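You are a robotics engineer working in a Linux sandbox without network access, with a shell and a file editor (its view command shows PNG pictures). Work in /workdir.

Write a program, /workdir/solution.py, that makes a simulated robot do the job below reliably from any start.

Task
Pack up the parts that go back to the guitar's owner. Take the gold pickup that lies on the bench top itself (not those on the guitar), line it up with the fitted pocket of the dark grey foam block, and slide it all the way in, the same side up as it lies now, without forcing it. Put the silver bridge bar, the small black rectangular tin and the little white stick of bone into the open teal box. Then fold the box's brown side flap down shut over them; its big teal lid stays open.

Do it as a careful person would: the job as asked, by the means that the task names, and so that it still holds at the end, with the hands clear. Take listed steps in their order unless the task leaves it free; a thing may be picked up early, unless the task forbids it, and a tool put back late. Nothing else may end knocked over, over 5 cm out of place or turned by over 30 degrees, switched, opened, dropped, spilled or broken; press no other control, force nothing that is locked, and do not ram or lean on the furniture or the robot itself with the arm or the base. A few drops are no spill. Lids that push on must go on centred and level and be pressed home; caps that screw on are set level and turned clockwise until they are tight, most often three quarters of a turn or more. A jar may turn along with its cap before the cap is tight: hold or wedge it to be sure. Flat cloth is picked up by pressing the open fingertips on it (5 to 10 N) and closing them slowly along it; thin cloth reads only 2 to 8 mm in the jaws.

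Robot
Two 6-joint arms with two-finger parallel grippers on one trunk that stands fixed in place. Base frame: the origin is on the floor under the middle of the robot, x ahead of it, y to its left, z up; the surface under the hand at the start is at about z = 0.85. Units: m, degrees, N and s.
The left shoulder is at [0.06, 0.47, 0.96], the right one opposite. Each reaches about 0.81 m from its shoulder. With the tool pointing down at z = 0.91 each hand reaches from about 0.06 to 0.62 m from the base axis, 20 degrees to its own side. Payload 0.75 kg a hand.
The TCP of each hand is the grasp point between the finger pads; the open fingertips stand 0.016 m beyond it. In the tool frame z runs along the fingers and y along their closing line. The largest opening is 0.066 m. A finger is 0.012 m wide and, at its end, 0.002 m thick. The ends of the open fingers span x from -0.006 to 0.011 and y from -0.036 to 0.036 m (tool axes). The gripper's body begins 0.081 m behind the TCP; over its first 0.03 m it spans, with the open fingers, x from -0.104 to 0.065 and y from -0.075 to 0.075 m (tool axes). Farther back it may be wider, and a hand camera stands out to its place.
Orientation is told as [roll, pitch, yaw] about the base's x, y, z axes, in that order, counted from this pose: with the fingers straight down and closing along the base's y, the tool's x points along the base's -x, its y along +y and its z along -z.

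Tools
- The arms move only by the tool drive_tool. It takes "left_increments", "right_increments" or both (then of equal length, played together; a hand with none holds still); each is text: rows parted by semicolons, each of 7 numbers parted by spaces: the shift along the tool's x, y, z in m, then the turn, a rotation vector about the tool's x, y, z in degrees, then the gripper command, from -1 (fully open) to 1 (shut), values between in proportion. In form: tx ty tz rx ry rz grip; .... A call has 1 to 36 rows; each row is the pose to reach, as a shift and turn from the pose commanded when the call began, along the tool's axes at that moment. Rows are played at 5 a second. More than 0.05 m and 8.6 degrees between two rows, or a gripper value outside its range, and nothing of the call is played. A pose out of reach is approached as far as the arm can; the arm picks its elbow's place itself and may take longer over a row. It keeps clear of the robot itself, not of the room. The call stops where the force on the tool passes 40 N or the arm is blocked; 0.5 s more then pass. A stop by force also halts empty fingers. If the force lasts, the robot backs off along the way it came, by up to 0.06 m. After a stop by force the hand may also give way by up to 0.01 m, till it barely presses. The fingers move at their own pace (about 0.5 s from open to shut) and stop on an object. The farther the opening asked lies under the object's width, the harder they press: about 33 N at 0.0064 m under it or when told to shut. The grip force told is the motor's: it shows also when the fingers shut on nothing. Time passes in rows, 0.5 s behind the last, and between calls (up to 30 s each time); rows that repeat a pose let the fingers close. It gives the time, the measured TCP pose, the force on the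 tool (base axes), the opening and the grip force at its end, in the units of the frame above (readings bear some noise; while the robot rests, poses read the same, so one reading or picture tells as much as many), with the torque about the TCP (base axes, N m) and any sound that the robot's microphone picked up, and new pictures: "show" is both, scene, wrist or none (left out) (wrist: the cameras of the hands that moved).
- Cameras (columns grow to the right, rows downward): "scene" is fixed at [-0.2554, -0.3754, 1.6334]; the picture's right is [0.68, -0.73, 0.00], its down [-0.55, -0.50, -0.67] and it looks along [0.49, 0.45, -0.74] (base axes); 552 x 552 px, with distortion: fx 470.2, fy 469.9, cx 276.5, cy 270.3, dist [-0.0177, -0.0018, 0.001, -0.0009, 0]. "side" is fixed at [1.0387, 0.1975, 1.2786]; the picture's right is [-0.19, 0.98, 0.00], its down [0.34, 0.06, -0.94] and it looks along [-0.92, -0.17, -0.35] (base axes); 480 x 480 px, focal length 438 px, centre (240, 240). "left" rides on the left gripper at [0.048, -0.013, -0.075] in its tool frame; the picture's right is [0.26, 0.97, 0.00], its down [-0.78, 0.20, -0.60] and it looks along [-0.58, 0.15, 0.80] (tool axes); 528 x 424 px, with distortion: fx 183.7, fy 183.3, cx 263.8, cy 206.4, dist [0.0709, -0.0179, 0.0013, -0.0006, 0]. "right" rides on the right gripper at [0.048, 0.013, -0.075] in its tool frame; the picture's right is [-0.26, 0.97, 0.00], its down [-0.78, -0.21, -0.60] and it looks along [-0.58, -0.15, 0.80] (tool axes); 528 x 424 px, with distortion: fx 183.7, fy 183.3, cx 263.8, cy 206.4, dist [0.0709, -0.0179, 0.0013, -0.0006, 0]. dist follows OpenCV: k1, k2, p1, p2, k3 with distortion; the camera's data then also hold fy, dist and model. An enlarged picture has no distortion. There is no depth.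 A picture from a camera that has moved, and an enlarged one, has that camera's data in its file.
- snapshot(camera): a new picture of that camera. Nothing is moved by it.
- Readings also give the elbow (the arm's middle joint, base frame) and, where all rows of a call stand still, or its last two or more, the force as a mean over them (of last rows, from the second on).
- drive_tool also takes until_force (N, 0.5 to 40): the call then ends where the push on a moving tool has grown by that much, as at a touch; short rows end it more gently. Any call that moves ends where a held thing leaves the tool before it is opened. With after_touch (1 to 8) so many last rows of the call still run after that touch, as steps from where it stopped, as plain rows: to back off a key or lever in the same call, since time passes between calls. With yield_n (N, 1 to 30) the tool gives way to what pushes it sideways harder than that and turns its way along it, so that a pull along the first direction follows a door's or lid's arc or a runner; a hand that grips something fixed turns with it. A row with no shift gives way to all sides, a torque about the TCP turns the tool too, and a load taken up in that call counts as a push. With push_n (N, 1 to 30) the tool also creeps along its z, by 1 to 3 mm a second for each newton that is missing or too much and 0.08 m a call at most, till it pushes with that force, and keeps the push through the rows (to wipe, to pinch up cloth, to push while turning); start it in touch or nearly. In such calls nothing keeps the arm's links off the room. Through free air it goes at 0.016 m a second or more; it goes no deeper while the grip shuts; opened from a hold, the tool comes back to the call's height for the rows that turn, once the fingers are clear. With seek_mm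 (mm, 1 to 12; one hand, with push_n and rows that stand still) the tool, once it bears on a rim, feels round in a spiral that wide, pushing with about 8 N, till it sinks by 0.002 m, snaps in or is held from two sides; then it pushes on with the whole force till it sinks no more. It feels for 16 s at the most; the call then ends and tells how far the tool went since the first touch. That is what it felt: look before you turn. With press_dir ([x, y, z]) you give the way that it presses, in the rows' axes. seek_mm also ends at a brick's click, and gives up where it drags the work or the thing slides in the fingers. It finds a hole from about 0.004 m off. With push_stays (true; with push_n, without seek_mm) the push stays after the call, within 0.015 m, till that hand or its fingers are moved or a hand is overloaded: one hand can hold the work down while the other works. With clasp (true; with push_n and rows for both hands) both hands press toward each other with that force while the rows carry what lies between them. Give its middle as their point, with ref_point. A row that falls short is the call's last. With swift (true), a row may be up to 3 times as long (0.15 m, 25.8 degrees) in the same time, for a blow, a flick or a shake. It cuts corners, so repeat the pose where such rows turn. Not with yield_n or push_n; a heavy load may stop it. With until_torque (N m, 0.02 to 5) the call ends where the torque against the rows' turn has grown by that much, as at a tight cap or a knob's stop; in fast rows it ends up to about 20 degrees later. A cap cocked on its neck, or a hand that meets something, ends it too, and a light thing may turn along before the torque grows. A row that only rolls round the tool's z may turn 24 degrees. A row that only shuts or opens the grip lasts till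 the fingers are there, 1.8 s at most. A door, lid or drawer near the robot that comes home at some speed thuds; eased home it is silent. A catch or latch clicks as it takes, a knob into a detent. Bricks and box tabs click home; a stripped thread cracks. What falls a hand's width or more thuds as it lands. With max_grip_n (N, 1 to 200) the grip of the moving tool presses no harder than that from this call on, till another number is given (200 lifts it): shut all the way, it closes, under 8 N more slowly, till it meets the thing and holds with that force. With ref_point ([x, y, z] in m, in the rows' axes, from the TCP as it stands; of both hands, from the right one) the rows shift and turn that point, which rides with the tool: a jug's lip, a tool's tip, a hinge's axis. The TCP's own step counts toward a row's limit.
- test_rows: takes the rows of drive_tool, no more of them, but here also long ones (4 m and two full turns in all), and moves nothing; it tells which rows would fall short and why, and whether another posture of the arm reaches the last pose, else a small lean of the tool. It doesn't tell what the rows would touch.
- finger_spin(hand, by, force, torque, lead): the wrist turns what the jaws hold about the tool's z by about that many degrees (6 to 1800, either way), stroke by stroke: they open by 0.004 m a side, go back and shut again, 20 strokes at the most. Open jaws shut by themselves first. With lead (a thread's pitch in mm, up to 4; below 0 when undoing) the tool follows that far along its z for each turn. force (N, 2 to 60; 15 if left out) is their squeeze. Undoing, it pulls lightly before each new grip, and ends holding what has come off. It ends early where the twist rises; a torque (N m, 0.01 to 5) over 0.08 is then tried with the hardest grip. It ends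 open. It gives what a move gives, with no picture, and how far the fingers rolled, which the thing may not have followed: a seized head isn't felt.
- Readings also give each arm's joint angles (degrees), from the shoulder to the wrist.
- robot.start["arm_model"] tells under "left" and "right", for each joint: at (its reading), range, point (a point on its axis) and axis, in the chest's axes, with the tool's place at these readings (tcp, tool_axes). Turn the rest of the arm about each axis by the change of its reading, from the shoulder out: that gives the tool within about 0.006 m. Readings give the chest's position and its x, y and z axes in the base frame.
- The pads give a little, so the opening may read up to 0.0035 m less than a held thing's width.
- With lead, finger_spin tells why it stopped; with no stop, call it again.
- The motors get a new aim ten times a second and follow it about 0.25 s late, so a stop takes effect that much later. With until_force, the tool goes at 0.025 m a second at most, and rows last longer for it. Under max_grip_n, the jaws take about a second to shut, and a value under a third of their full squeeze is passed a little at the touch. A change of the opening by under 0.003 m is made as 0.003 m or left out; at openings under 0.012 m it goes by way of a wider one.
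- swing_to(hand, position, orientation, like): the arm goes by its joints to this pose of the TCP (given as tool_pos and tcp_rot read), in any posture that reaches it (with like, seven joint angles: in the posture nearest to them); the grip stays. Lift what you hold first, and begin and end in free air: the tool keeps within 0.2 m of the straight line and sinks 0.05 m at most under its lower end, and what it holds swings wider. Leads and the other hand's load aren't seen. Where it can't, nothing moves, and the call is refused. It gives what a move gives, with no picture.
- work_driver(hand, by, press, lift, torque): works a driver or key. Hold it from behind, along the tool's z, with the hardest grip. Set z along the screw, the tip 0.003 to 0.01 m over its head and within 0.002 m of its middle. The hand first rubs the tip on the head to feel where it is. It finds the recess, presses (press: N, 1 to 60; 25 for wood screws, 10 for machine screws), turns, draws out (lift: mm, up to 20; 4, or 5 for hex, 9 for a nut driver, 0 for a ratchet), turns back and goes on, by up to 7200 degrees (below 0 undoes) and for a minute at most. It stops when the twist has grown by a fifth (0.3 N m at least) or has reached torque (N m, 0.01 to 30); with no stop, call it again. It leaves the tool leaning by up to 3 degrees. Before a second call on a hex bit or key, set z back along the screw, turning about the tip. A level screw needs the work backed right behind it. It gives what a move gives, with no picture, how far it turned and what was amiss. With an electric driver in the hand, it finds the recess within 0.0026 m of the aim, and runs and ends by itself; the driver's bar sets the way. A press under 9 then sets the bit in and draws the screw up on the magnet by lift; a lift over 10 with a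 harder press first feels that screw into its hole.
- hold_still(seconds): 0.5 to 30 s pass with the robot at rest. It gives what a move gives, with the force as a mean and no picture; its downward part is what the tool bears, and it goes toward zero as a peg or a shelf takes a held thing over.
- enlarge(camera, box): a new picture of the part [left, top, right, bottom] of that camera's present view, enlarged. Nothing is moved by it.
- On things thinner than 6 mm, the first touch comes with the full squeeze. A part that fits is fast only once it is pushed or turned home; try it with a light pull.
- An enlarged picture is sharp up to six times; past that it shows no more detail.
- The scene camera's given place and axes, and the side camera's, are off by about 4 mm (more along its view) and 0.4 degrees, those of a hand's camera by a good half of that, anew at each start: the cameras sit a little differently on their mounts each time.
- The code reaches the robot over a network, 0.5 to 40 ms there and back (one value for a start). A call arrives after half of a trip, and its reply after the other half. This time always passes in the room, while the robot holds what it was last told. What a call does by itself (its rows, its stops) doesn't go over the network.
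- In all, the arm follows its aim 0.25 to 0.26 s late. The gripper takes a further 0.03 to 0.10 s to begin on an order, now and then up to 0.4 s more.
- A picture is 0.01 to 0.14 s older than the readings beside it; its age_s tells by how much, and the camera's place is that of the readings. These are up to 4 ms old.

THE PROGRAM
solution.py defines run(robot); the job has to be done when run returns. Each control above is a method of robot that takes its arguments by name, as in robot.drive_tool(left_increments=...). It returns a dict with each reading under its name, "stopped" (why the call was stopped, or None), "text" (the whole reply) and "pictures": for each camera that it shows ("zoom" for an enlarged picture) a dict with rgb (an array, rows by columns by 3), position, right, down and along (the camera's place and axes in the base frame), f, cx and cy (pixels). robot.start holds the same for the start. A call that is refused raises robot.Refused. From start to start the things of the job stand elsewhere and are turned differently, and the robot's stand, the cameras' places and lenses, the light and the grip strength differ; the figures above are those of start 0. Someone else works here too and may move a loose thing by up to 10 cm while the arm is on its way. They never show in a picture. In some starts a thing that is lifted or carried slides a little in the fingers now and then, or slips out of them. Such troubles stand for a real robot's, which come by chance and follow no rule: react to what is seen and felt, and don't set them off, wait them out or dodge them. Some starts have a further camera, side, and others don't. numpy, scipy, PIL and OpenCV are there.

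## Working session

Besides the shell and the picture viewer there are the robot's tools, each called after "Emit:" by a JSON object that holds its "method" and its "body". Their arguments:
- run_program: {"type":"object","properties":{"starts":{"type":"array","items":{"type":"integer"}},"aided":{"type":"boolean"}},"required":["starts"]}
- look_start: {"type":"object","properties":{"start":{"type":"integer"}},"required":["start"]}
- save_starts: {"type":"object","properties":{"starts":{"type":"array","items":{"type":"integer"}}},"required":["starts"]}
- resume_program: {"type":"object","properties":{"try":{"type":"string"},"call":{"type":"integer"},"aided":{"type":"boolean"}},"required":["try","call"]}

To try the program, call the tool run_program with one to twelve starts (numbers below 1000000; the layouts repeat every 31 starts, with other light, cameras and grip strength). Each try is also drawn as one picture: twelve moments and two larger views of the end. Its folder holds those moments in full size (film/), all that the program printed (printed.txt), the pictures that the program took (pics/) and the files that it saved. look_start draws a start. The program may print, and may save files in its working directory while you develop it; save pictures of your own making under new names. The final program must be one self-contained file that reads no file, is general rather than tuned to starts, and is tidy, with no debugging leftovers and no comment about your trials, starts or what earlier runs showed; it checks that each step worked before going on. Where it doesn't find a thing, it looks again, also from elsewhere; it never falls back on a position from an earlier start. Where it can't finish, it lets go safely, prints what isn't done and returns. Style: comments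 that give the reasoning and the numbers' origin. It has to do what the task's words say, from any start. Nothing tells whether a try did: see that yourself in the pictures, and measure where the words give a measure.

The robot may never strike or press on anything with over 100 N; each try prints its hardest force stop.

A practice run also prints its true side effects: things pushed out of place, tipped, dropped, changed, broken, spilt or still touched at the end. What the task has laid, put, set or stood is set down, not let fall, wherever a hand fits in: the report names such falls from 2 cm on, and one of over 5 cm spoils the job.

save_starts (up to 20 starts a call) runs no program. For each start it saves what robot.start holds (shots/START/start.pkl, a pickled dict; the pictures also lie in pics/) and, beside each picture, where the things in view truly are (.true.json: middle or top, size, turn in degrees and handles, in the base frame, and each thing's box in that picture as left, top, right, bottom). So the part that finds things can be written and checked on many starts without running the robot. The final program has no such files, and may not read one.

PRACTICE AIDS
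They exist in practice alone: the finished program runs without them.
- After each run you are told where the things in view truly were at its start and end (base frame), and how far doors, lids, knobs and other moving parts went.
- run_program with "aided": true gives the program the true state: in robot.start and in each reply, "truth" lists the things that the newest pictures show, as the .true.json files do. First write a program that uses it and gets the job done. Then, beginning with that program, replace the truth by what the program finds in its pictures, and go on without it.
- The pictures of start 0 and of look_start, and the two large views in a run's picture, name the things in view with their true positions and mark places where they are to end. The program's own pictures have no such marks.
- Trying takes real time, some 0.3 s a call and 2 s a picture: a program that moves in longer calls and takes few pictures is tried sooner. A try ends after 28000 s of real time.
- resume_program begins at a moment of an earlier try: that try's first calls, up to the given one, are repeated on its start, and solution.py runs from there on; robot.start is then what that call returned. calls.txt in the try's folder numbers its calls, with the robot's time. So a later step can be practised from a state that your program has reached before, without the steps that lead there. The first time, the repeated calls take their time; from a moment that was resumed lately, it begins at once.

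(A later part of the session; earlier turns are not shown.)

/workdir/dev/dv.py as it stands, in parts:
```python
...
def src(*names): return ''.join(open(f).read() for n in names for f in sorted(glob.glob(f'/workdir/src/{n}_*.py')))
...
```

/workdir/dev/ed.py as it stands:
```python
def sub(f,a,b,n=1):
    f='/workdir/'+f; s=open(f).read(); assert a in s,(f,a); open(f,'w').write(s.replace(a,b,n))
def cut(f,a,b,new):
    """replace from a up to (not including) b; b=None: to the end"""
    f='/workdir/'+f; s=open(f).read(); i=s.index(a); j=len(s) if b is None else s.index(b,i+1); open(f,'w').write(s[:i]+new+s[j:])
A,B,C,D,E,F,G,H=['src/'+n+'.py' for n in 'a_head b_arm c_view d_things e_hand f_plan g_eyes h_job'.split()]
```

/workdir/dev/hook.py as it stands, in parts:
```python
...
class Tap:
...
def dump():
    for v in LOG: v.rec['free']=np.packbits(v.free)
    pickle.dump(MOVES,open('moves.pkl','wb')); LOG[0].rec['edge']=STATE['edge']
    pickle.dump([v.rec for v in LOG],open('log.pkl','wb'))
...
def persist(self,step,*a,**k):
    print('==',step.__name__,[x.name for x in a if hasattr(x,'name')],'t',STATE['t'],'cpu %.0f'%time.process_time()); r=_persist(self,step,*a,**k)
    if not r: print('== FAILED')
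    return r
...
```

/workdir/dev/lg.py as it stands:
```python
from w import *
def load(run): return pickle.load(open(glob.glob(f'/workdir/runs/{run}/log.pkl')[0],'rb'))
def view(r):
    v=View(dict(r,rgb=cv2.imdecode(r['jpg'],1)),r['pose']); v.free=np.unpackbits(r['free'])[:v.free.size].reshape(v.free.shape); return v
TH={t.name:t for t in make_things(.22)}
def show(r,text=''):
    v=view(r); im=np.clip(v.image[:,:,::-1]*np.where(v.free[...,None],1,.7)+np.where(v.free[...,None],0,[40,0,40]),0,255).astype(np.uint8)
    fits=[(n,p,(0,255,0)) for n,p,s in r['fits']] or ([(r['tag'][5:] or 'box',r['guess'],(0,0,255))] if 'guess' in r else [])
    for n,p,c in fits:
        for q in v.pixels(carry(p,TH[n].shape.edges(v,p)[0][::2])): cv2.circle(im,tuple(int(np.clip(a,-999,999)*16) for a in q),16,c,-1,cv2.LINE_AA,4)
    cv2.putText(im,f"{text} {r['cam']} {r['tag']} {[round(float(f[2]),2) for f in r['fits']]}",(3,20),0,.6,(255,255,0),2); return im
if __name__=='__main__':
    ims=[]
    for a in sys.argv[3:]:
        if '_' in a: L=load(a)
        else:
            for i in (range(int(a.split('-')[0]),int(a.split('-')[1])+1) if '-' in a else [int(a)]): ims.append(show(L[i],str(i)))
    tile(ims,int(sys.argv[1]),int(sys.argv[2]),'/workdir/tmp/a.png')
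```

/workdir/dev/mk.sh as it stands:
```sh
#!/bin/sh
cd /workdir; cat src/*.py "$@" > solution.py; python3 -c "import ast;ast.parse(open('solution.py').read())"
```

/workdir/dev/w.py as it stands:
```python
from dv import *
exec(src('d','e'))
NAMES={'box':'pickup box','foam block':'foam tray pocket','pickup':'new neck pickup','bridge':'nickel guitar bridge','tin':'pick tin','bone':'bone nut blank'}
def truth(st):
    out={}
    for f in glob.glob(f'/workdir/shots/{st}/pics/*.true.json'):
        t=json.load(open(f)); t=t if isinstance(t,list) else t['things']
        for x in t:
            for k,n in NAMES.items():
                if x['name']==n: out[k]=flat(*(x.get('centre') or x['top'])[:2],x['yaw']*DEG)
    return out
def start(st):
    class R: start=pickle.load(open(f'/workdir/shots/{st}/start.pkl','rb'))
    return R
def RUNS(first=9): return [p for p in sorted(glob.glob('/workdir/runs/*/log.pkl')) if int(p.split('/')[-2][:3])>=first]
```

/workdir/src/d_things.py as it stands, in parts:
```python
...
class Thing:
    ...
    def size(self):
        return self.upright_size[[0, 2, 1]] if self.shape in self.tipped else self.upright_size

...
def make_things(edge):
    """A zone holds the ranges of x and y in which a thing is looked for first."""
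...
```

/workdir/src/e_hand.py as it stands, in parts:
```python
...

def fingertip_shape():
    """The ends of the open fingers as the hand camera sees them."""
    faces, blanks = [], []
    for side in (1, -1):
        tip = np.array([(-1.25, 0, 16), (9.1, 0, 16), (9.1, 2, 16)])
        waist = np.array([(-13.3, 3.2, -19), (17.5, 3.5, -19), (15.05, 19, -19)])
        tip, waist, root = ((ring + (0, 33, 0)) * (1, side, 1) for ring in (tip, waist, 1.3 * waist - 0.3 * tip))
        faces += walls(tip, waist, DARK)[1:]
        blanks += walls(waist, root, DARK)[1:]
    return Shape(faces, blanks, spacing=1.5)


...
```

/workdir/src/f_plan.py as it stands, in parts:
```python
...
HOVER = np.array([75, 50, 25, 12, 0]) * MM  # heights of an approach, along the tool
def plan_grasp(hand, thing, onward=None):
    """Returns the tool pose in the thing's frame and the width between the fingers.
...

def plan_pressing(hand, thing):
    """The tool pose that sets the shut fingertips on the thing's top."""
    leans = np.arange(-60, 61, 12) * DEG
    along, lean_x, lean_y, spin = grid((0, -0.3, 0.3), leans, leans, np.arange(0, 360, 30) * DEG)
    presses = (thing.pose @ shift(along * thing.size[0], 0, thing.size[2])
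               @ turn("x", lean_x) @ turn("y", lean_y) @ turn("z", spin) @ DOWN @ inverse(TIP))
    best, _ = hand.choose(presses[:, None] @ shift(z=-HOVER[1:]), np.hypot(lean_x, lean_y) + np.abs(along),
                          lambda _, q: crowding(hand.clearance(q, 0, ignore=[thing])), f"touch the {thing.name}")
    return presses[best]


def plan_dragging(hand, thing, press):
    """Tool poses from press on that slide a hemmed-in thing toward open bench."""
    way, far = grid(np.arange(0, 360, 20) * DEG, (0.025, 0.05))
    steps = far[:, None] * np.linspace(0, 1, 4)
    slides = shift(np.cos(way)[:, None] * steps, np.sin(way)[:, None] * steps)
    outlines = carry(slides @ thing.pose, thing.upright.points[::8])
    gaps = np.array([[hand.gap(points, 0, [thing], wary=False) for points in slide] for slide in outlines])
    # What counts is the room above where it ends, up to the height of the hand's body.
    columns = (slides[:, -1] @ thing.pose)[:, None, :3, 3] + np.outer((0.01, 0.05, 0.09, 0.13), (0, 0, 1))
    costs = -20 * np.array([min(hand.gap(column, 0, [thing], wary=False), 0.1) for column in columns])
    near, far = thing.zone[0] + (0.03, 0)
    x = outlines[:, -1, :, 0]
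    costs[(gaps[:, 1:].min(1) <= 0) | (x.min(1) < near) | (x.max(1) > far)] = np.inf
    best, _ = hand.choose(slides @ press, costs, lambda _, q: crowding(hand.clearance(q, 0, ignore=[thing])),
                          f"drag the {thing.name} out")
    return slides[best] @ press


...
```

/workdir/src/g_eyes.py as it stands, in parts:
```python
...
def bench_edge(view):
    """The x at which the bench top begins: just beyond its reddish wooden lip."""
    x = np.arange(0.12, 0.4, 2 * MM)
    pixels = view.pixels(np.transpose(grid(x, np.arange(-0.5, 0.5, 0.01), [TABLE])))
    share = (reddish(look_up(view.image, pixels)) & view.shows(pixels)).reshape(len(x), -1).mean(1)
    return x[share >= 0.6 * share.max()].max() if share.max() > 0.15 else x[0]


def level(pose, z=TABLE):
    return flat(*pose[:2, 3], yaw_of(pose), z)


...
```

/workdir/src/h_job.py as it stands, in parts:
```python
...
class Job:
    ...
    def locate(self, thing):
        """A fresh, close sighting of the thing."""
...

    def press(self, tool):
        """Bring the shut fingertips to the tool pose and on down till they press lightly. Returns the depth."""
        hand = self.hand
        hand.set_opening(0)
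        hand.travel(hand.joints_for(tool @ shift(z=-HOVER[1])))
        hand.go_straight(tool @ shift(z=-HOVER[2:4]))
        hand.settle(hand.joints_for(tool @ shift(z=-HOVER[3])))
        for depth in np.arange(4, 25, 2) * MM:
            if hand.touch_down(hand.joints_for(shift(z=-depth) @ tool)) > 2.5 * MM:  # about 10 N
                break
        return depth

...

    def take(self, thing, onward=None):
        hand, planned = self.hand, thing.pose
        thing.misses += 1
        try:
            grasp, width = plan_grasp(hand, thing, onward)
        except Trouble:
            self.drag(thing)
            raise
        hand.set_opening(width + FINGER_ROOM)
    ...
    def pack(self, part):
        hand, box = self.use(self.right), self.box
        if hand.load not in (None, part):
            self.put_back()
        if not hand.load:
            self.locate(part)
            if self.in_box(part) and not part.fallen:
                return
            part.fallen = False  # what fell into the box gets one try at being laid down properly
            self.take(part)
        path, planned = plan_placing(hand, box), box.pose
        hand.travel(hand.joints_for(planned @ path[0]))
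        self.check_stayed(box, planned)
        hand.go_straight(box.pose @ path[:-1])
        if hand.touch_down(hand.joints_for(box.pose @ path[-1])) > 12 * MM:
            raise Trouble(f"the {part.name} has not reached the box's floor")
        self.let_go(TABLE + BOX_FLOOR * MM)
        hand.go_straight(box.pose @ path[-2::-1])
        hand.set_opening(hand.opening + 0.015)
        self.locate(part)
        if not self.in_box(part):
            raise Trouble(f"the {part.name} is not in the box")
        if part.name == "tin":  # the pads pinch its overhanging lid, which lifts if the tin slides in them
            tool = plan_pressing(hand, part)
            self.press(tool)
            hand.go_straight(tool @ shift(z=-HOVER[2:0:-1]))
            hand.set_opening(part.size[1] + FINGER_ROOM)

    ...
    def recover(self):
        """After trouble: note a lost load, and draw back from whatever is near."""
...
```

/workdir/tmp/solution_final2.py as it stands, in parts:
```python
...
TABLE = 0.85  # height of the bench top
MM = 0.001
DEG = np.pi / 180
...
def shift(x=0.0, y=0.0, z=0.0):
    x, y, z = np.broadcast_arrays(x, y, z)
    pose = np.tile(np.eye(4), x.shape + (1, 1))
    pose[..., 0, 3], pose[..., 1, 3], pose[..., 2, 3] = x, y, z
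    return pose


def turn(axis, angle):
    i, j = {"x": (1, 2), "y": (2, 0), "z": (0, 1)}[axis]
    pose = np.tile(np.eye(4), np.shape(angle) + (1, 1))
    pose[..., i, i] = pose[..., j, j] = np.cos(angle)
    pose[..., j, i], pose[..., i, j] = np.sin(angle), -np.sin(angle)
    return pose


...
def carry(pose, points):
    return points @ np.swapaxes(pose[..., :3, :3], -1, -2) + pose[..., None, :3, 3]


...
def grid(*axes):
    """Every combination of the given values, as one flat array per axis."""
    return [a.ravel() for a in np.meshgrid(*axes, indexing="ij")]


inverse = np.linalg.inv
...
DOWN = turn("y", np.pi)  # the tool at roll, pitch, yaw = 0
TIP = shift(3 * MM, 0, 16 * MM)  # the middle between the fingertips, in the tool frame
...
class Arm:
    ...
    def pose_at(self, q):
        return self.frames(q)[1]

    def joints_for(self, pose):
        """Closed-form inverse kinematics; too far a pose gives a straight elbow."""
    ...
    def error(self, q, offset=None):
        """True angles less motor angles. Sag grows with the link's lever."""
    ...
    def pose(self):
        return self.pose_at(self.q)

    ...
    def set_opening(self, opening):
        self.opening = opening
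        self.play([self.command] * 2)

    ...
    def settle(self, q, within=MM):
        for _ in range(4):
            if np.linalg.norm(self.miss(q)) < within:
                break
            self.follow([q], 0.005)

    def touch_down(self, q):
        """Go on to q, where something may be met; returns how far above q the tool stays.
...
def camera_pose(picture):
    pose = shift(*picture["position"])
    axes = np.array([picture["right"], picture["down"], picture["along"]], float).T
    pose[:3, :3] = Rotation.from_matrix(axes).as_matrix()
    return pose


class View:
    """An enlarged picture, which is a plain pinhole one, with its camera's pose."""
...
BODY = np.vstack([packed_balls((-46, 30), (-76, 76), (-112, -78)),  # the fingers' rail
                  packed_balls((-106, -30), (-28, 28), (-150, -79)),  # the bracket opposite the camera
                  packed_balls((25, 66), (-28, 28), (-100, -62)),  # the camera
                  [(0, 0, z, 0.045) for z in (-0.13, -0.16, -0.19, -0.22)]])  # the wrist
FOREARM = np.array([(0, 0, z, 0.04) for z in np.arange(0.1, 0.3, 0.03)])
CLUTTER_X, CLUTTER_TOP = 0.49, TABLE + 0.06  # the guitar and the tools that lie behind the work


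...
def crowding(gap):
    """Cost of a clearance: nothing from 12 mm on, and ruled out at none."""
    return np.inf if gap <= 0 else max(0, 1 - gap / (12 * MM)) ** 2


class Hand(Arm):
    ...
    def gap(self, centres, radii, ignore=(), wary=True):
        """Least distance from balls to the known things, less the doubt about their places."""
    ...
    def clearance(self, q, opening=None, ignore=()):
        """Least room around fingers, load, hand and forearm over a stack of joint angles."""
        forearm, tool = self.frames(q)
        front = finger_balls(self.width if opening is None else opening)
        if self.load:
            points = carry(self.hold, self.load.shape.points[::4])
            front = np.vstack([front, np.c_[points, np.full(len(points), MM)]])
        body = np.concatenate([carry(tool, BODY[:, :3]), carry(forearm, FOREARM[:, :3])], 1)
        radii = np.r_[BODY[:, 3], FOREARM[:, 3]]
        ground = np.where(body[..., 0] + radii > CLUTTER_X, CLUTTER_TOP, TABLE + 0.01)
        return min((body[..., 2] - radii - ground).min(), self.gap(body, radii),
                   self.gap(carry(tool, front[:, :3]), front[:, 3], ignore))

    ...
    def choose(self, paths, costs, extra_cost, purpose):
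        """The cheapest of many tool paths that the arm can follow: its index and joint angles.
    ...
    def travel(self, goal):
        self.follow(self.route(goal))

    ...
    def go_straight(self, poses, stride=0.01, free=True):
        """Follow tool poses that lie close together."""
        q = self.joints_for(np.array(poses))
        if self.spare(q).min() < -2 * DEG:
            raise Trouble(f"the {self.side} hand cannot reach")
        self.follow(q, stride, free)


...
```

View /workdir/runs/051_start3128/film.png

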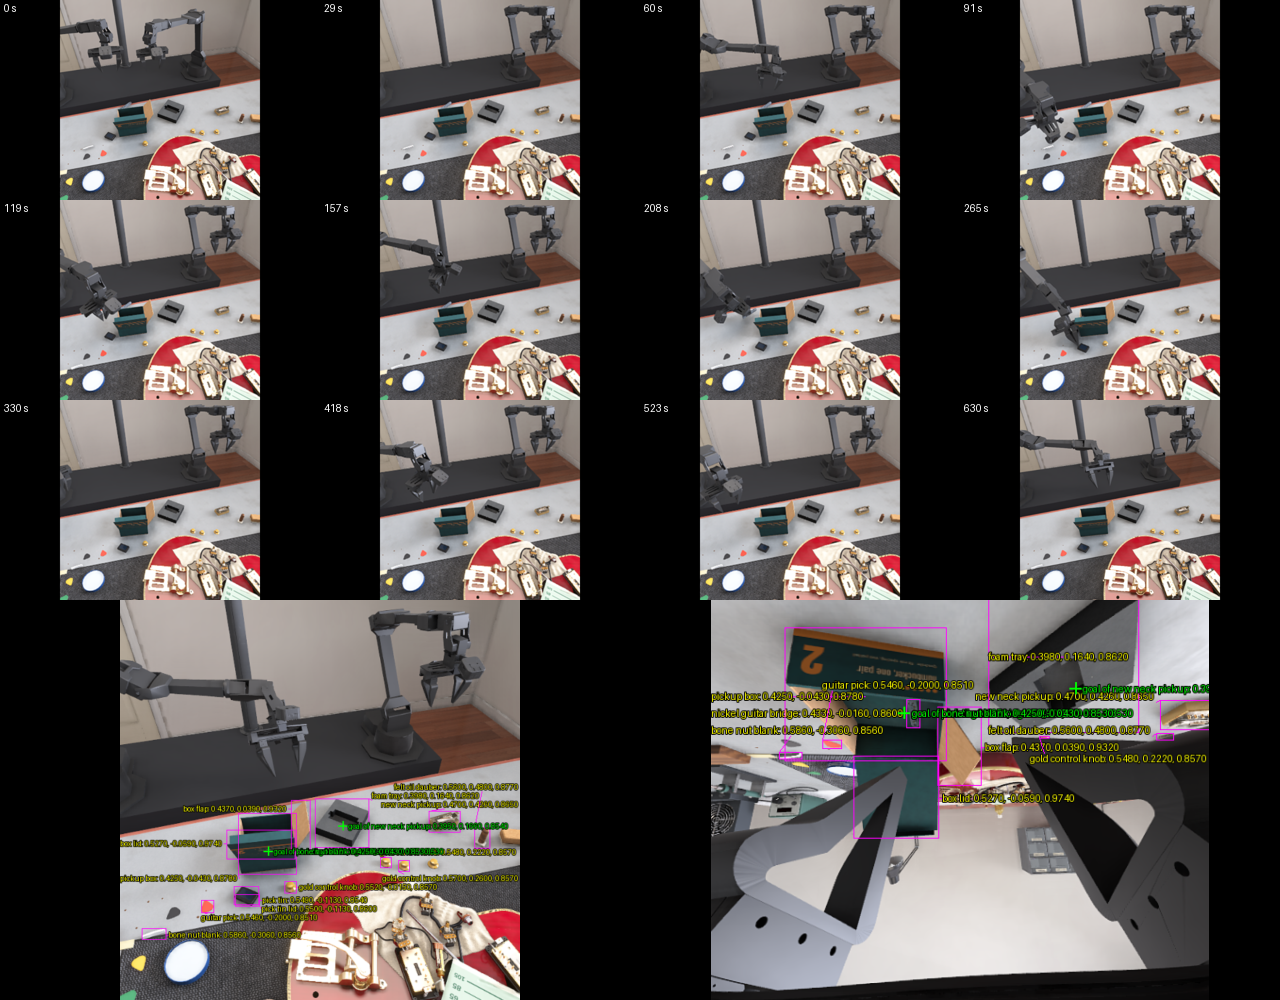

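```bash
cd /workdir && cat > dev/cl2.py <<'E'
from w import *
seen={}
for st in range(40):
  al=[]
  for f in glob.glob(f'/workdir/shots/{st}/pics/*.true.json'):
    t=json.load(open(f)); al+=t if isinstance(t,list) else t['things']
  pk=[x['centre'] for x in al if x['name']=='guitar pick' and x['yaw']==-80]
  if not pk: continue
  dx,dy=pk[0][0]-.496,pk[0][1]+.2
  for x in al:
        c=x.get('centre') or x.get('top')
        if c and .485<c[0]-dx<.72 and x['name'] not in NAMES.values() and not x['name'].startswith(('box','pick tin')): seen[x['name'],round(c[0]-dx,2),round(c[1]-dy,2)]=(x.get('size'),x.get('yaw'),x.get('foot_top_z'))
for k,v in sorted(seen.items(),key=lambda kv:kv[0][1]): print(k,v)
E
cd dev && python3 cl2.py | cut -c1-150 | head -40; cat top.py | head -20
```

```text
('guitar pick', 0.5, -0.2) ([0.027, 0.03, 0.001], -80.0, [0.85, 0.851])
('guitar pick', 0.5, -0.27) ([0.027, 0.03, 0.001], 40.0, [0.85, 0.851])
('gold control knob', 0.5, -0.02) ([0.026, 0.026, 0.014], -90.0, [0.85, 0.864])
('gold control knob', 0.5, 0.22) ([0.026, 0.026, 0.014], -90.0, [0.85, 0.864])
('gold control knob', 0.5, -0.01) ([0.026, 0.026, 0.014], -90.0, [0.85, 0.864])
('gold guitar bridge', 0.51, 0.79) ([0.084, 0.012, 0.014], -76.0, [0.85, 0.864])
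('felt oil dauber', 0.51, 0.48) ([0.02, 0.024, 0.055], -55.0, [0.85, 0.905])
('mixing cup', 0.51, 0.89) ([0.048, 0.047, 0.034], -90.0, [0.85, 0.884])
('gold control knob', 0.52, 0.26) ([0.026, 0.026, 0.014], -90.0, [0.85, 0.864])
('gold control knob', 0.53, 0.33) ([0.026, 0.026, 0.014], -90.0, [0.85, 0.864])
('oil pad tin', 0.53, 0.66) ([0.064, 0.062, 0.012], -90.0, [0.85, 0.861])
('felt polishing block', 0.53, 0.56) ([0.06, 0.036, 0.028], -114.0, [0.85, 0.878])
('gold control knob', 0.54, 0.33) ([0.026, 0.026, 0.014], -90.0, [0.85, 0.864])
('guitar pick', 0.59, -0.33) ([0.027, 0.03, 0.001], 110.0, [0.852, 0.853])
('alcohol pad dish', 0.61, -0.24) ([0.08, 0.078, 0.012], -90.0, [0.852, 0.863])
from w import *
import sys
ims=[]
for st in range(31):
    p=start(st).start['pictures']['scene']; q=pinhole(p,1); v=View(q,camera_pose(q))
    y,x=np.meshgrid(np.arange(.5,-.5,-.005),np.arange(.65,.15,-.0025))
    u=v.pixels(np.stack([x,y,0*x+TABLE],-1)).astype(np.float32); im=cv2.remap(q['rgb'],u,None,cv2.INTER_LINEAR)[:,:,::-1].copy()
    for X in(.24,.52): im[int((.65-X)/.0025),::4]=(0,255,0)
    ims.append(im)
tile(ims,8,200,'/workdir/tmp/a.png')
```

```bash
cd /workdir && cat > dev/mv2.py <<'E'
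from w import *
exec(src('f','g'))
import collections
C=collections.Counter()
def variant(ground):
    g=dict(globals()); c=src('e')
    a="ground = np.where(body[..., 0] + radii > CLUTTER_X, CLUTTER_TOP, TABLE + 0.01)"; assert a in c
    exec(c.replace(a,"X=body[...,0]+radii-self.things[0].zone[0,0]-.01; ground = "+ground) if ground else c,g); return g['Hand']
V={'now':(variant(None),'right'),'rel':(variant("np.where(X>.27,CLUTTER_TOP,TABLE+.01)"),'right'),
   'two':(variant("TABLE+np.select([X>.305,X>.26],[.06,.02],.01)"),'right'),'left':(variant("TABLE+np.select([X>.305,X>.26],[.06,.02],.01)"),'left')}
def attempt(h,p,pose):
    p.pose=pose; res='grasp'; drags=0
    while True:
        try: plan_grasp(h,p); return res
        except Trouble:
            try:
                path=plan_dragging(h,p,plan_pressing(h,p)); p.pose=path[-1]@inverse(path[0])@p.pose; drags+=1; res='drag%.0f'%np.degrees(np.arccos(-path[0][2,2]))
                if drags>4: return 'loop'
            except Trouble as t: return 'FAIL'
for st in range(int(sys.argv[1])%2,31,2):
    R=start(st); T=truth(st); p=R.start['pictures']['scene']; e=bench_edge(View(p,camera_pose(p)))
    things=make_things(e); H={k:c(R,s,things) for k,(c,s) in V.items()}
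    for h in H.values(): h.calibrated=True
    for k in (3,4,5):
        for a,d in zip(*grid(np.arange(0,360,20)*DEG,(.072,.094))):
            for t in things: t.pose=T.get(t.name)
            things[2].pose=None; p=things[k]; h=H['now']
            way=shift(np.linspace(0,d,8)*np.cos(a),np.linspace(0,d,8)*np.sin(a))@T[p.name]
            pts=carry(way,p.shape.points[::3])
            if not (pts[-1,:,0].min()>e and pts[-1,:,0].max()<e+.32 and h.gap(pts[-1],0,[p],wary=False)>.008 and h.gap(pts,0,[p],wary=False)>0): continue
            C['all']+=1
            if np.linalg.norm((way[-1]-T['box'])[:2,3])>.19: continue
            for t in things[3:k]: t.pose=None
            out={}
            for n,h in H.items():
                for t in things: t.seen_by=h
                out[n]=attempt(h,p,way[-1]); C[n,out[n][:4]]+=1
                if out['now']=='grasp': break
            if out['now']!='grasp': print(st,p.name,(inverse(T['box'])@way[-1])[:2,3].round(3)/MM,out,flush=True)
print(C)
E
cd dev && (OMP_NUM_THREADS=1 python3 mv2.py 0 > ../tmp/mv0.txt 2>&1 & OMP_NUM_THREADS=1 python3 mv2.py 1 > ../tmp/mv1.txt 2>&1; wait); cat ../tmp/mv0.txt ../tmp/mv1.txt | tr -d "'"
```

```text
8 bone [ 20. 143.] {now: FAIL, rel: drag42, two: drag24, left: FAIL}
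8 bone [ 36. 115.] {now: drag42, rel: drag38, two: drag36, left: FAIL}
12 tin [-51. 141.] {now: drag38, rel: drag38, two: drag27, left: FAIL}
12 tin [-71. 132.] {now: drag38, rel: drag38, two: drag38, left: FAIL}
12 tin [-37. 121.] {now: drag33, rel: drag33, two: drag42, left: FAIL}
12 tin [-52. 105.] {now: FAIL, rel: FAIL, two: drag42, left: FAIL}
12 tin [-16. 107.] {now: drag42, rel: drag42, two: drag38, left: FAIL}
12 tin [  8. 101.] {now: drag42, rel: drag42, two: drag42, left: FAIL}
12 tin [ 33. 104.] {now: drag42, rel: drag42, two: drag42, left: FAIL}
12 tin [ 56. 115.] {now: drag33, rel: drag33, two: grasp, left: FAIL}
20 tin [-129.  -38.] {now: drag24, rel: drag24, two: grasp, left: FAIL}
20 tin [-109.  -48.] {now: drag24, rel: drag24, two: drag38, left: FAIL}
24 tin [ -86. -105.] {now: drag0, rel: drag0, two: drag0, left: drag24}
26 bridge [  4. 105.] {now: drag38, rel: drag38, two: drag38, left: FAIL}
26 tin [-79.  95.] {now: drag27, rel: drag27, two: drag36, left: FAIL}
26 tin [ -7. 103.] {now: drag48, rel: drag48, two: drag48, left: FAIL}
28 tin [ 75. 122.] {now: drag42, rel: grasp, two: grasp, left: FAIL}
28 tin [ 55. 107.] {now: FAIL, rel: FAIL, two: drag42, left: FAIL}
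28 tin [ 39. 123.] {now: FAIL, rel: FAIL, two: drag42, left: FAIL}
Counter({all: 1109, (now, gras): 284, (left, FAIL): 18, (two, drag): 16, (rel, drag): 15, (now, drag): 15, (now, FAIL): 4, (rel, FAIL): 3, (two, gras): 3, (left, drag): 1, (rel, gras): 1})
9 bridge [-43.  98.] {now: drag24, rel: drag24, two: drag42, left: FAIL}
9 tin [-116.   78.] {now: drag17, rel: drag17, two: grasp, left: drag27}
9 tin [-87.  99.] {now: drag27, rel: drag27, two: drag38, left: FAIL}
11 tin [-121.   13.] {now: drag24, rel: drag24, two: grasp, left: FAIL}
11 tin [-108.   -4.] {now: drag24, rel: drag24, two: grasp, left: FAIL}
11 tin [-105.   32.] {now: drag24, rel: grasp, two: grasp, left: FAIL}
13 bridge [-104.   37.] {now: drag24, rel: grasp, two: grasp, left: FAIL}
13 bridge [-104.   15.] {now: drag17, rel: drag17, two: grasp, left: FAIL}
15 bridge [-29. 138.] {now: drag42, rel: drag38, two: drag36, left: FAIL}
15 bridge [-21. 107.] {now: drag49, rel: drag48, two: drag48, left: FAIL}
15 bridge [13. 95.] {now: drag49, rel: drag48, two: drag48, left: FAIL}
29 tin [ 65. 135.] {now: drag38, rel: drag38, two: drag36, left: FAIL}
29 tin [ 48. 116.] {now: drag38, rel: drag38, two: drag36, left: FAIL}
29 tin [ 29. 128.] {now: FAIL, rel: FAIL, two: FAIL, left: FAIL}
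Counter({all: 1086, (now, gras): 229, (now, drag): 13, (left, FAIL): 13, (rel, drag): 11, (two, drag): 7, (two, gras): 6, (rel, gras): 2, (left, drag): 1, (now, FAIL): 1, (rel, FAIL): 1, (two, FAIL): 1})
```

```bash
cd /workdir && cat > dev/dr1.py <<'E'
from lg import *
run='051_start3128'
L=load(run); M=pickle.load(open(f'/workdir/runs/{run}/moves.pkl','rb'))
R=start(28); h=Hand(R,'right',make_things(.26)); r=L[44]; h.offset=r['offset']; tin=level(r['fits'][0][1])
np.set_printoptions(precision=1)
for m in M:
    if 248<m['t']<273:
        P=h.pose_at(m['motors']+h.error(m['motors'])); 
        print(round(m['t'],1),'tip in tin',(inverse(tin)@P@TIP)[:3,3]/MM,'z axis',(inverse(tin)@P)[:3,2].round(2)*100,'x axis',(inverse(tin)@P)[:3,0].round(2)*100,'lowest body',round((carry(P,BODY[:,:3])[:,2]-BODY[:,3]-TABLE).min()/MM),m['F'])
E
cd dev && python3 dr1.py; awk '$2>248 && $2<273' ../runs/051_start3128/calls.txt | tr '\n' ';'; ls ../runs/051_start3128/film
```

```text
126 248.8 s drive_tool;127 248.8 s enlarge;128 251.3 s drive_tool;129 255.1 s drive_tool;130 257.3 s drive_tool;131 258.6 s drive_tool;132 260.4 s drive_tool;133 261.7 s drive_tool;134 263.1 s drive_tool;135 264.6 s drive_tool;136 268.6 s drive_tool;137 270.9 s drive_tool;138 272.3 s drive_tool;139 272.3 s enlarge;00_0s.png
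01_29s.png
02_60s.png
03_91s.png
04_119s.png
05_157s.png
06_208s.png
07_265s.png
08_330s.png
09_418s.png
10_523s.png
11_630s.pngTraceback (most recent call last):
  File "/workdir/dev/dr1.py", line 4, in <module>
    R=start(28); h=Hand(R,'right',make_things(.26)); r=L[44]; h.offset=r['offset']; tin=level(r['fits'][0][1])
                                                                                        ^^^^^
NameError: name 'level' is not defined. Did you mean: 'eval'?
```

```bash
cd /workdir/dev && sed -i 's/^run=/exec(src("f","g")); run=/' dr1.py && python3 dr1.py; python3 -c "
import cv2; im=cv2.imread('../runs/051_start3128/film/07_265s.png'); print(im.shape); h,w=im.shape[:2]; cv2.imwrite('../tmp/a.png',cv2.resize(im[int(.45*h):int(.85*h),int(.05*w):int(.5*w)],None,fx=4,fy=4,interpolation=cv2.INTER_CUBIC))"
```

```text
248.8 tip in tin [-34.2 -17.7  76.4] z axis [ 39.  26. -88.] x axis [-91.  23. -34.] lowest body 117 [-21.3, -9.6, -2.9]
251.3 tip in tin [-33.4 -17.5  77. ] z axis [ 39.  27. -88.] x axis [-91.  23. -34.] lowest body 118 [-10.3, -3.8, -0.4]
255.1 tip in tin [-42.8  18.   49. ] z axis [ 59. -33. -74.] x axis [-40.  67. -62.] lowest body 63 [-12.2, -8.0, 1.9]
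257.3 tip in tin [-19.6   4.5  19.2] z axis [ 59. -32. -74.] x axis [-41.  67. -62.] lowest body 34 [-12.0, -10.3, 3.8]
258.6 tip in tin [-20.2   3.5  18.6] z axis [ 59. -33. -74.] x axis [-41.  67. -62.] lowest body 33 [6.5, 5.4, -0.6]
260.4 tip in tin [-13.3  -0.3   7.4] z axis [ 59. -33. -74.] x axis [-41.  67. -62.] lowest body 22 [-11.6, -9.5, 4.6]
261.7 tip in tin [-11.7  -0.6   7.6] z axis [ 59. -33. -73.] x axis [-40.  67. -63.] lowest body 21 [-1.1, 0.2, 8.1]
263.1 tip in tin [-11.7  -0.6   7.5] z axis [ 59. -33. -73.] x axis [-40.  67. -63.] lowest body 21 [-1.0, -0.6, 7.1]
264.6 tip in tin [-11.8  -0.7   7.6] z axis [ 59. -33. -74.] x axis [-40.  67. -62.] lowest body 21 [-0.9, -1.6, 6.5]
268.6 tip in tin [-61.2  -9.6   8.4] z axis [ 59. -33. -74.] x axis [-40.  67. -62.] lowest body 22 [13.0, 11.3, -5.5]
270.9 tip in tin [-96.8  10.7  60.3] z axis [ 60. -33. -73.] x axis [-40.  67. -63.] lowest body 73 [12.7, 9.5, -5.5]
272.3 tip in tin [-97.9  11.3  60.2] z axis [ 60. -33. -73.] x axis [-40.  67. -63.] lowest body 73 [12.8, 7.6, -5.8]
(400, 640, 3)
```

View /workdir/tmp/a.png

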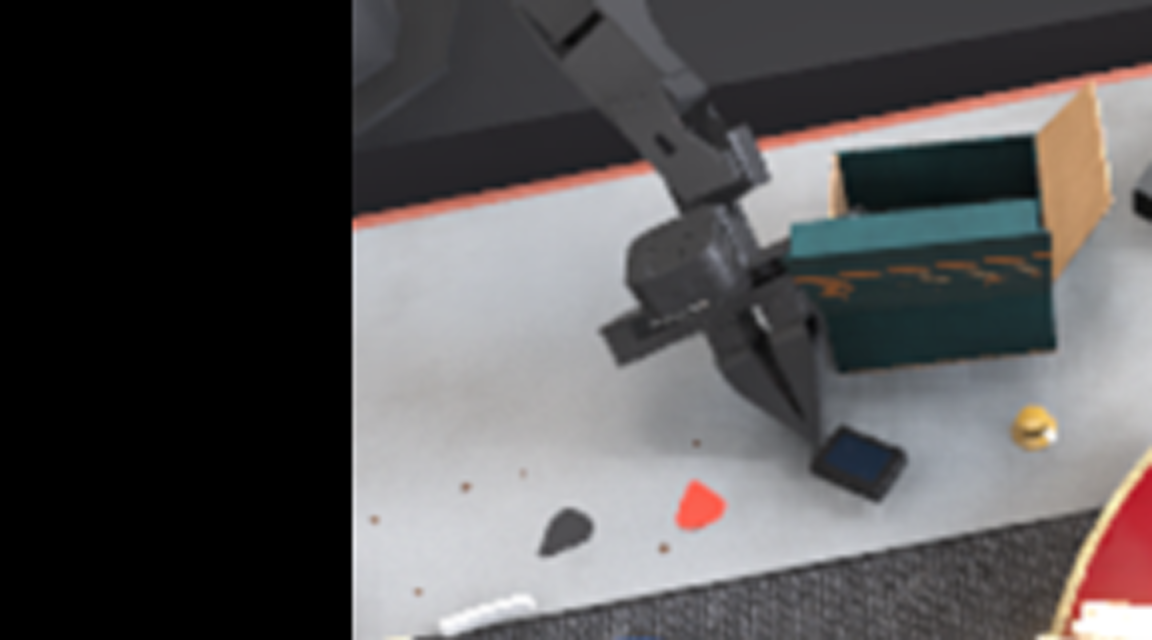

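```bash
cd /workdir && cd dev && python3 - <<'E'
from ed import *
cut(F,'def plan_pressing','def plan_dragging','''def plan_pressing(hand, thing):
    """Tool poses that set the shut fingertips on the thing's top.

    They come in along the fingers, but end straight down: leaning fingers would shove the thing ahead.
    """
    leans = np.arange(-60, 61, 12) * DEG
    along, lean_x, lean_y, spin = grid((0, -0.3, 0.3), leans, leans, np.arange(0, 360, 30) * DEG)
    lean = np.hypot(lean_x, lean_y)
    top = thing.size[2] + 6 * MM * np.sin(lean)  # the fingertips' lowest corner touches first
    presses = (thing.pose @ shift(along * thing.size[0], 0, top)
               @ turn("x", lean_x) @ turn("y", lean_y) @ turn("z", spin) @ DOWN @ inverse(TIP))
    above, back = np.array([(12, 12, 12, 0), (38, 13, 0, 0)]) * MM
    paths = shift(z=above) @ presses[:, None] @ shift(z=-back)
    best, _ = hand.choose(paths, lean + np.abs(along), lambda _, q: crowding(hand.clearance(q, 0, ignore=[thing])),
                          f"touch the {thing.name}")
    return paths[best]


''')
cut(H,'    def press(self, tool)','    def take(','''    def press(self, path):
        """Bring the shut fingertips along the path and on down till they press lightly. Returns the depth."""
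        hand = self.hand
        hand.set_opening(0)
        hand.travel(hand.joints_for(path[0]))
        hand.go_straight(path[1:-1])
        hand.settle(hand.joints_for(path[-2]))
        for depth in np.arange(4, 25, 2) * MM:
            if hand.touch_down(hand.joints_for(shift(z=-depth) @ path[-1])) > 2.5 * MM:  # about 10 N
                break
        return depth

    def drag(self, thing):
        """Press on the thing and slide it out to where the fingers fit round it."""
        hand = self.hand
        approach = plan_pressing(hand, thing)
        path = plan_dragging(hand, thing, approach[-1])
        depth = self.press(approach)
        thing.pose, thing.handled = path[-1] @ inverse(path[0]) @ thing.pose, True
        hand.go_straight(shift(z=-depth) @ path, 0.004, free=False)

''')
sub(H,'''            tool = plan_pressing(hand, part)
            self.press(tool)
            hand.go_straight(tool @ shift(z=-HOVER[2:0:-1]))
''','''            path = plan_pressing(hand, part)
            self.press(path)
            hand.go_straight(path[1::-1])
''')
sub(E,'''CLUTTER_X, CLUTTER_TOP = 0.49, TABLE + 0.06  # the guitar and the tools that lie behind the work
''','''

def clutter_height(x, y):
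    """What the hand keeps above, x behind the bench's edge: knobs, then the guitar, and far left tall tools."""
    return TABLE + np.select([x > np.where(y > 0.3, 0.26, 0.305), x > 0.26], [0.06, 0.02], 0.01)
''')
sub(E,'''        ground = np.where(body[..., 0] + radii > CLUTTER_X, CLUTTER_TOP, TABLE + 0.01)
''','''        ground = clutter_height(body[..., 0] + radii - self.things[0].zone[0, 0], body[..., 1])
''')
E
cd /workdir; grep -n "CLUTTER\|zone\[0" src/*.py; awk 'length>118' src/*.py
```

```text
src/e_hand.py:136:        ground = clutter_height(body[..., 0] + radii - self.things[0].zone[0, 0], body[..., 1])
src/e_hand.py:206:        bare = self.things[0].zone[0] + (0.04, 0)
src/f_plan.py:81:    near, far = thing.zone[0] + (0.03, 0)
src/g_eyes.py:51:    x_range = np.clip(zone[0], *thing.zone[0] + (0, 0.04))
src/g_eyes.py:69:        grey, behind = view.image.mean(-1), thing.zone[0, 1] + 0.02 + thing.size[1] / 2
src/h_job.py:121:        points = np.transpose(grid(zone[0].mean() + np.array([-0.08, 0.08]),
```

```bash
cd /workdir && cd dev && python3 - <<'E'
from ed import *
cut(E,'def clutter_height','\n\ndef fingertip_shape','''def clutter_height(x, y):
    """What the hand's body keeps above. x counts from the zones' far end, where low knobs lie."""
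    tall = np.where(y > 0.3, -0.03, 0.015)  # the guitar lies behind them; far left, tools stand among them
    return TABLE + np.select([x > tall, x > -0.03], [0.06, 0.02], 0.01)
''')
sub(E,'radii - self.things[0].zone[0, 0], body','radii - self.things[0].zone[0, 1], body')
E
cd /workdir; sed -n 24,42p src/e_hand.py; cat > dev/leandrag.py <<'E'


# ---- test: drags with a leaning hand
import inspect
_c=open(__file__).read() if False else None
_choose=Hand.choose
FORCE=[0]
def choose(self,paths,costs,extra,purpose):
    if purpose.startswith('touch') and FORCE[0]:
        lean=np.arccos(-paths[:,0,2,2]); costs=np.where(lean>FORCE[0]*DEG,costs,np.inf)
    return _choose(self,paths,costs,extra,purpose)
Hand.choose=choose
def run(robot):
    job=Job(Tap(robot)); e=STATE['edge']=job.box.zone[0,0]+.01
    try:
        job.persist(job.wake); job.persist(job.survey)
        for part in job.parts: job.persist(job.prepare,job.right,part,3,tries=2)
        def test(part):
            job.locate(part); a=part.pose; t=TRUTH[part.name]; job.drag(part); b=part.pose; lean=np.arccos(-job.right.pose[2,2])/DEG
            job.recover(); job.locate(part)
            print('DRAG',part.name,'lean %.0f'%lean,'planned',(b-a)[:2,3]/MM,'true',(TRUTH[part.name]-t)[:2,3]/MM,'tipped' if part.shape in part.tipped else '')
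        for FORCE[0] in (35,45):
            for part in job.parts: job.persist(test,part,tries=1)
    except Exception: traceback.print_exc(file=__import__('sys').stdout)
    finally: dump(); print((' '*70+'\n')*36)
E
dev/mk.sh dev/hook.py dev/leandrag.py
```

```text
BODY = np.vstack([packed_balls((-46, 30), (-76, 76), (-112, -78)),  # the fingers' rail
                  packed_balls((-106, -30), (-28, 28), (-150, -79)),  # the bracket opposite the camera
                  packed_balls((25, 66), (-28, 28), (-100, -62)),  # the camera
                  [(0, 0, z, 0.045) for z in (-0.13, -0.16, -0.19, -0.22)]])  # the wrist
FOREARM = np.array([(0, 0, z, 0.04) for z in np.arange(0.1, 0.3, 0.03)])


def clutter_height(x, y):
    """What the hand's body keeps above. x counts from the zones' far end, where low knobs lie."""
    tall = np.where(y > 0.3, -0.03, 0.015)  # the guitar lies behind them; far left, tools stand among them
    return TABLE + np.select([x > tall, x > -0.03], [0.06, 0.02], 0.01)


def fingertip_shape():
    """The ends of the open fingers as the hand camera sees them."""
    faces, blanks = [], []
    for side in (1, -1):
        tip = np.array([(-1.25, 0, 16), (9.1, 0, 16), (9.1, 2, 16)])
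```

Emit:
{"method": "run_program", "body": {"starts": [3110,3111,3112], "aided": true}}

```text
start 3110: the program ran to its end; ended at 238 s after 127 calls; force stops 0; side effects: none; picture: runs/052_start3110/film.png
truly, at the start (base frame, m): new neck pickup middle [0.374, 0.277, 0.865], turned 127.0 degrees; foam tray pocket top [0.319, 0.113, 0.854], turned -80.0 degrees; nickel guitar bridge middle [0.293, -0.261, 0.857], turned -87.0 degrees; pickup box top [0.371, -0.062, 0.853], turned 109.0 degrees; pick tin middle [0.366, -0.301, 0.854], turned 26.0 degrees; bone nut blank middle [0.465, -0.331, 0.854], turned 100.0 degrees; box flap middle [0.398, -0.14, 0.932], turned to 126.0 degrees (shut 0.0, open 170.0); box lid middle [0.274, -0.095, 0.974], turned to 118.2 degrees (shut 0.0, open 175.0); pick tin lid middle [0.366, -0.302, 0.86], turned to -0.0 degrees (shut 0.0, open 120.0); foam tray middle [0.322, 0.115, 0.862], turned -80.0 degrees; pickup box middle [0.371, -0.062, 0.878], turned 109.0 degrees; guitar pick middle [0.496, -0.25, 0.851], turned -80.0 degrees; guitar pick middle [0.496, -0.321, 0.851], turned 40.0 degrees; gold control knob middle [0.502, -0.065, 0.857], turned -90.0 degrees; gold control knob middle [0.498, 0.172, 0.857], turned -90.0 degrees; alcohol pad dish middle [0.615, -0.29, 0.858], turned -90.0 degrees
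truly, at the end (base frame, m): new neck pickup middle [0.374, 0.277, 0.865], turned 127.0 degrees; foam tray pocket top [0.319, 0.113, 0.854], turned -80.0 degrees; nickel guitar bridge middle [0.28, -0.245, 0.857], turned -86.0 degrees; pickup box top [0.371, -0.062, 0.853], turned 109.0 degrees; pick tin middle [0.358, -0.349, 0.854], turned 26.0 degrees; bone nut blank middle [0.455, -0.276, 0.854], turned 99.0 degrees; box flap middle [0.398, -0.14, 0.932], turned to 126.0 degrees (shut 0.0, open 170.0); guitar pick middle [0.496, -0.321, 0.851], turned 40.0 degrees; pick tin lid middle [0.359, -0.349, 0.86], turned to -0.0 degrees (shut 0.0, open 120.0); guitar pick middle [0.496, -0.25, 0.851], turned -80.0 degrees; guitar pick middle [0.592, -0.379, 0.853], turned 110.0 degrees; alcohol pad dish middle [0.615, -0.29, 0.858], turned -90.0 degrees; soldering block middle [0.52, -0.485, 0.859], turned -90.0 degrees; guitar pick middle [0.65, -0.397, 0.853], turned -15.0 degrees; gold control knob middle [0.502, -0.065, 0.857], turned -90.0 degrees; pickup box middle [0.371, -0.062, 0.878], turned 109.0 degrees
truly, parts that move: box flap turns from 0 (shut) to 170 (open) degrees: 126 at the start, 126 to 126 on the way, 126 at the end; box lid turns from 0 (shut) to 175 (open) degrees: 118.2 at the start, 118.2 to 118.2 on the way, 118.2 at the end; pick tin lid turns from 0 (shut) to 120 (open) degrees: -0 at the start, -0 to -0 on the way, -0 at the end; neck tone pot shaft turns from 0 (shut) to 300 (open) degrees: 95 at the start, 95 to 95 on the way, 95 at the end; vibrato arm turns from 0 (shut) to 130 (open) degrees: 0 at the start, 0 to 0 on the way, 0 at the end

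start 3111: the program ran to its end; ended at 250 s after 132 calls; force stops 0; side effects: none; picture: runs/052_start3111/film.png
truly, at the start (base frame, m): new neck pickup middle [0.418, 0.422, 0.865], turned 16.0 degrees; foam tray pocket top [0.325, 0.161, 0.854], turned 63.0 degrees; nickel guitar bridge middle [0.373, -0.357, 0.857], turned -100.0 degrees; pickup box top [0.404, -0.103, 0.853], turned 132.0 degrees; pick tin middle [0.463, -0.273, 0.854], turned -50.0 degrees; bone nut blank middle [0.47, -0.363, 0.854], turned 111.0 degrees; box flap middle [0.459, -0.164, 0.932], turned to 126.0 degrees (shut 0.0, open 170.0); box lid middle [0.327, -0.171, 0.974], turned to 118.2 degrees (shut 0.0, open 175.0); pick tin lid middle [0.462, -0.273, 0.86], turned to -0.0 degrees (shut 0.0, open 120.0); foam tray middle [0.321, 0.162, 0.862], turned 63.0 degrees; guitar pick middle [0.546, -0.321, 0.851], turned 40.0 degrees; pickup box middle [0.404, -0.103, 0.878], turned 132.0 degrees; guitar pick middle [0.546, -0.25, 0.851], turned -80.0 degrees; soldering block middle [0.57, -0.485, 0.859], turned -90.0 degrees; guitar pick middle [0.642, -0.38, 0.853], turned 110.0 degrees; gold control knob middle [0.548, 0.172, 0.857], turned -90.0 degrees
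truly, at the end (base frame, m): new neck pickup middle [0.418, 0.422, 0.865], turned 16.0 degrees; foam tray pocket top [0.325, 0.161, 0.854], turned 63.0 degrees; nickel guitar bridge middle [0.428, -0.302, 0.857], turned -55.0 degrees; pickup box top [0.404, -0.103, 0.853], turned 132.0 degrees; pick tin middle [0.507, -0.252, 0.854], turned -48.0 degrees; bone nut blank middle [0.528, -0.426, 0.854], turned 111.0 degrees; box flap middle [0.459, -0.164, 0.932], turned to 126.0 degrees (shut 0.0, open 170.0); guitar pick middle [0.546, -0.321, 0.851], turned 40.0 degrees; pick tin lid middle [0.506, -0.252, 0.86], turned to -0.0 degrees (shut 0.0, open 120.0); soldering block middle [0.57, -0.485, 0.859], turned -90.0 degrees; guitar pick middle [0.546, -0.25, 0.851], turned -80.0 degrees; guitar pick middle [0.642, -0.38, 0.853], turned 110.0 degrees; alcohol pad dish middle [0.665, -0.29, 0.858], turned -90.0 degrees; guitar pick middle [0.699, -0.397, 0.853], turned -15.0 degrees; soldering iron middle [0.669, -0.57, 0.898], turned 180.0 degrees; box lid middle [0.327, -0.171, 0.974], turned to 118.2 degrees (shut 0.0, open 175.0)
truly, parts that move: box flap turns from 0 (shut) to 170 (open) degrees: 126 at the start, 126 to 126 on the way, 126 at the end; box lid turns from 0 (shut) to 175 (open) degrees: 118.2 at the start, 118.2 to 118.2 on the way, 118.2 at the end; pick tin lid turns from 0 (shut) to 120 (open) degrees: -0 at the start, -0 to -0 on the way, -0 at the end; vibrato arm turns from 0 (shut) to 130 (open) degrees: 0 at the start, 0 to 0 on the way, 0 at the end

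start 3112: the program ran to its end; ended at 255 s after 125 calls; force stops 0; side effects: none; picture: runs/052_start3112/film.png
truly, at the start (base frame, m): new neck pickup middle [0.266, 0.209, 0.865], turned 17.0 degrees; foam tray pocket top [0.362, 0.076, 0.854], turned 25.0 degrees; nickel guitar bridge middle [0.273, -0.31, 0.857], turned -113.0 degrees; pickup box top [0.374, -0.117, 0.853], turned -166.0 degrees; pick tin middle [0.403, -0.288, 0.854], turned -137.0 degrees; bone nut blank middle [0.451, -0.456, 0.854], turned 148.0 degrees; box flap middle [0.454, -0.097, 0.932], turned to 126.0 degrees (shut 0.0, open 170.0); box lid middle [0.398, -0.217, 0.974], turned to 118.2 degrees (shut 0.0, open 175.0); pick tin lid middle [0.403, -0.288, 0.86], turned to -0.0 degrees (shut 0.0, open 120.0); foam tray middle [0.36, 0.079, 0.862], turned 25.0 degrees; pickup box middle [0.374, -0.117, 0.878], turned -166.0 degrees; guitar pick middle [0.496, -0.3, 0.851], turned -80.0 degrees; guitar pick middle [0.496, -0.371, 0.851], turned 40.0 degrees; gold control knob middle [0.502, -0.115, 0.857], turned -90.0 degrees; gold control knob middle [0.498, 0.122, 0.857], turned -90.0 degrees; gold control knob middle [0.52, 0.16, 0.857], turned -90.0 degrees
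truly, at the end (base frame, m): new neck pickup middle [0.266, 0.209, 0.865], turned 17.0 degrees; foam tray pocket top [0.362, 0.076, 0.854], turned 25.0 degrees; nickel guitar bridge middle [0.284, -0.324, 0.857], turned -110.0 degrees; pickup box top [0.374, -0.117, 0.853], turned -166.0 degrees; pick tin middle [0.32, -0.254, 0.854], turned -130.0 degrees; bone nut blank middle [0.473, -0.459, 0.853], turned 148.0 degrees; box flap middle [0.454, -0.097, 0.932], turned to 126.0 degrees (shut 0.0, open 170.0); soldering block middle [0.52, -0.535, 0.859], turned -90.0 degrees; guitar pick middle [0.496, -0.371, 0.851], turned 40.0 degrees; guitar pick middle [0.592, -0.429, 0.853], turned 110.0 degrees; soldering iron middle [0.619, -0.62, 0.898], turned 180.0 degrees; iron stand middle [0.645, -0.62, 0.878], turned -90.0 degrees; guitar pick middle [0.65, -0.447, 0.853], turned -15.0 degrees; guitar pick middle [0.496, -0.3, 0.851], turned -80.0 degrees; alcohol pad dish middle [0.615, -0.34, 0.858], turned -90.0 degrees; pick tin lid middle [0.319, -0.253, 0.86], turned to -0.0 degrees (shut 0.0, open 120.0)
truly, parts that move: box flap turns from 0 (shut) to 170 (open) degrees: 126 at the start, 126 to 126 on the way, 126 at the end; box lid turns from 0 (shut) to 175 (open) degrees: 118.2 at the start, 118.2 to 118.2 on the way, 118.2 at the end; pick tin lid turns from 0 (shut) to 120 (open) degrees: -0 at the start, -0 to -0 on the way, -0 at the end; vibrato arm turns from 0 (shut) to 130 (open) degrees: 0 at the start, 0 to 0 on the way, 0 at the end
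```

```bash
cd /workdir; grep -E "DRAG|Trouble|STOPPED|Error|truth (box|pick)|moved box" runs/052_*/printed.txt | cut -c10-170
```

```text
start3110/printed.txt:DRAG bridge lean 37 planned [-19.2  16.1] true [-14.  16.] 
start3110/printed.txt:DRAG tin lean 37 planned [ -8.7 -49.2] true [ -8. -47.] 
start3110/printed.txt:DRAG bone lean 36 planned [-8.7 49.2] true [-6. 47.] 
start3110/printed.txt:DRAG bridge lean 49 planned [-12.5 -21.7] true [1. 0.] 
start3110/printed.txt:DRAG tin lean 48 planned [-12.5 -21.7] true [ 0. -1.] 
start3110/printed.txt:DRAG bone lean 49 planned [-4.3 24.6] true [-4.  8.] 
start3111/printed.txt:DRAG bridge lean 36 planned [-12.5  21.7] true [55. 55.] 
start3111/printed.txt:DRAG tin lean 38 planned [47.  17.1] true [46. 19.] 
start3111/printed.txt:DRAG bone lean 36 planned [  8.7 -49.2] true [ 11. -39.] 
start3111/printed.txt:DRAG bridge lean 48 planned [-38.3 -32.1] true [0. 0.] 
start3111/printed.txt:DRAG tin lean 49 planned [ 19.2 -16.1] true [-2.  2.] 
start3111/printed.txt:DRAG bone lean 48 planned [ 38.3 -32.1] true [ 47. -24.] 
start3112/printed.txt:DRAG bridge lean 36 planned [  4.3 -24.6] true [ 11. -13.] tipped
start3112/printed.txt:DRAG tin lean 38 planned [  8.7 -49.2] true [-80.  34.] 
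start3112/printed.txt:DRAG bone lean 36 planned [25.  0.] true [23.  1.] 
start3112/printed.txt:DRAG bridge lean 48 planned [-38.3 -32.1] true [ 0. -1.] tipped
start3112/printed.txt:DRAG tin lean 49 planned [-47.   17.1] true [-3.  0.] 
start3112/printed.txt:DRAG bone lean 48 planned [-12.5 -21.7] true [-1. -4.] tipped
```

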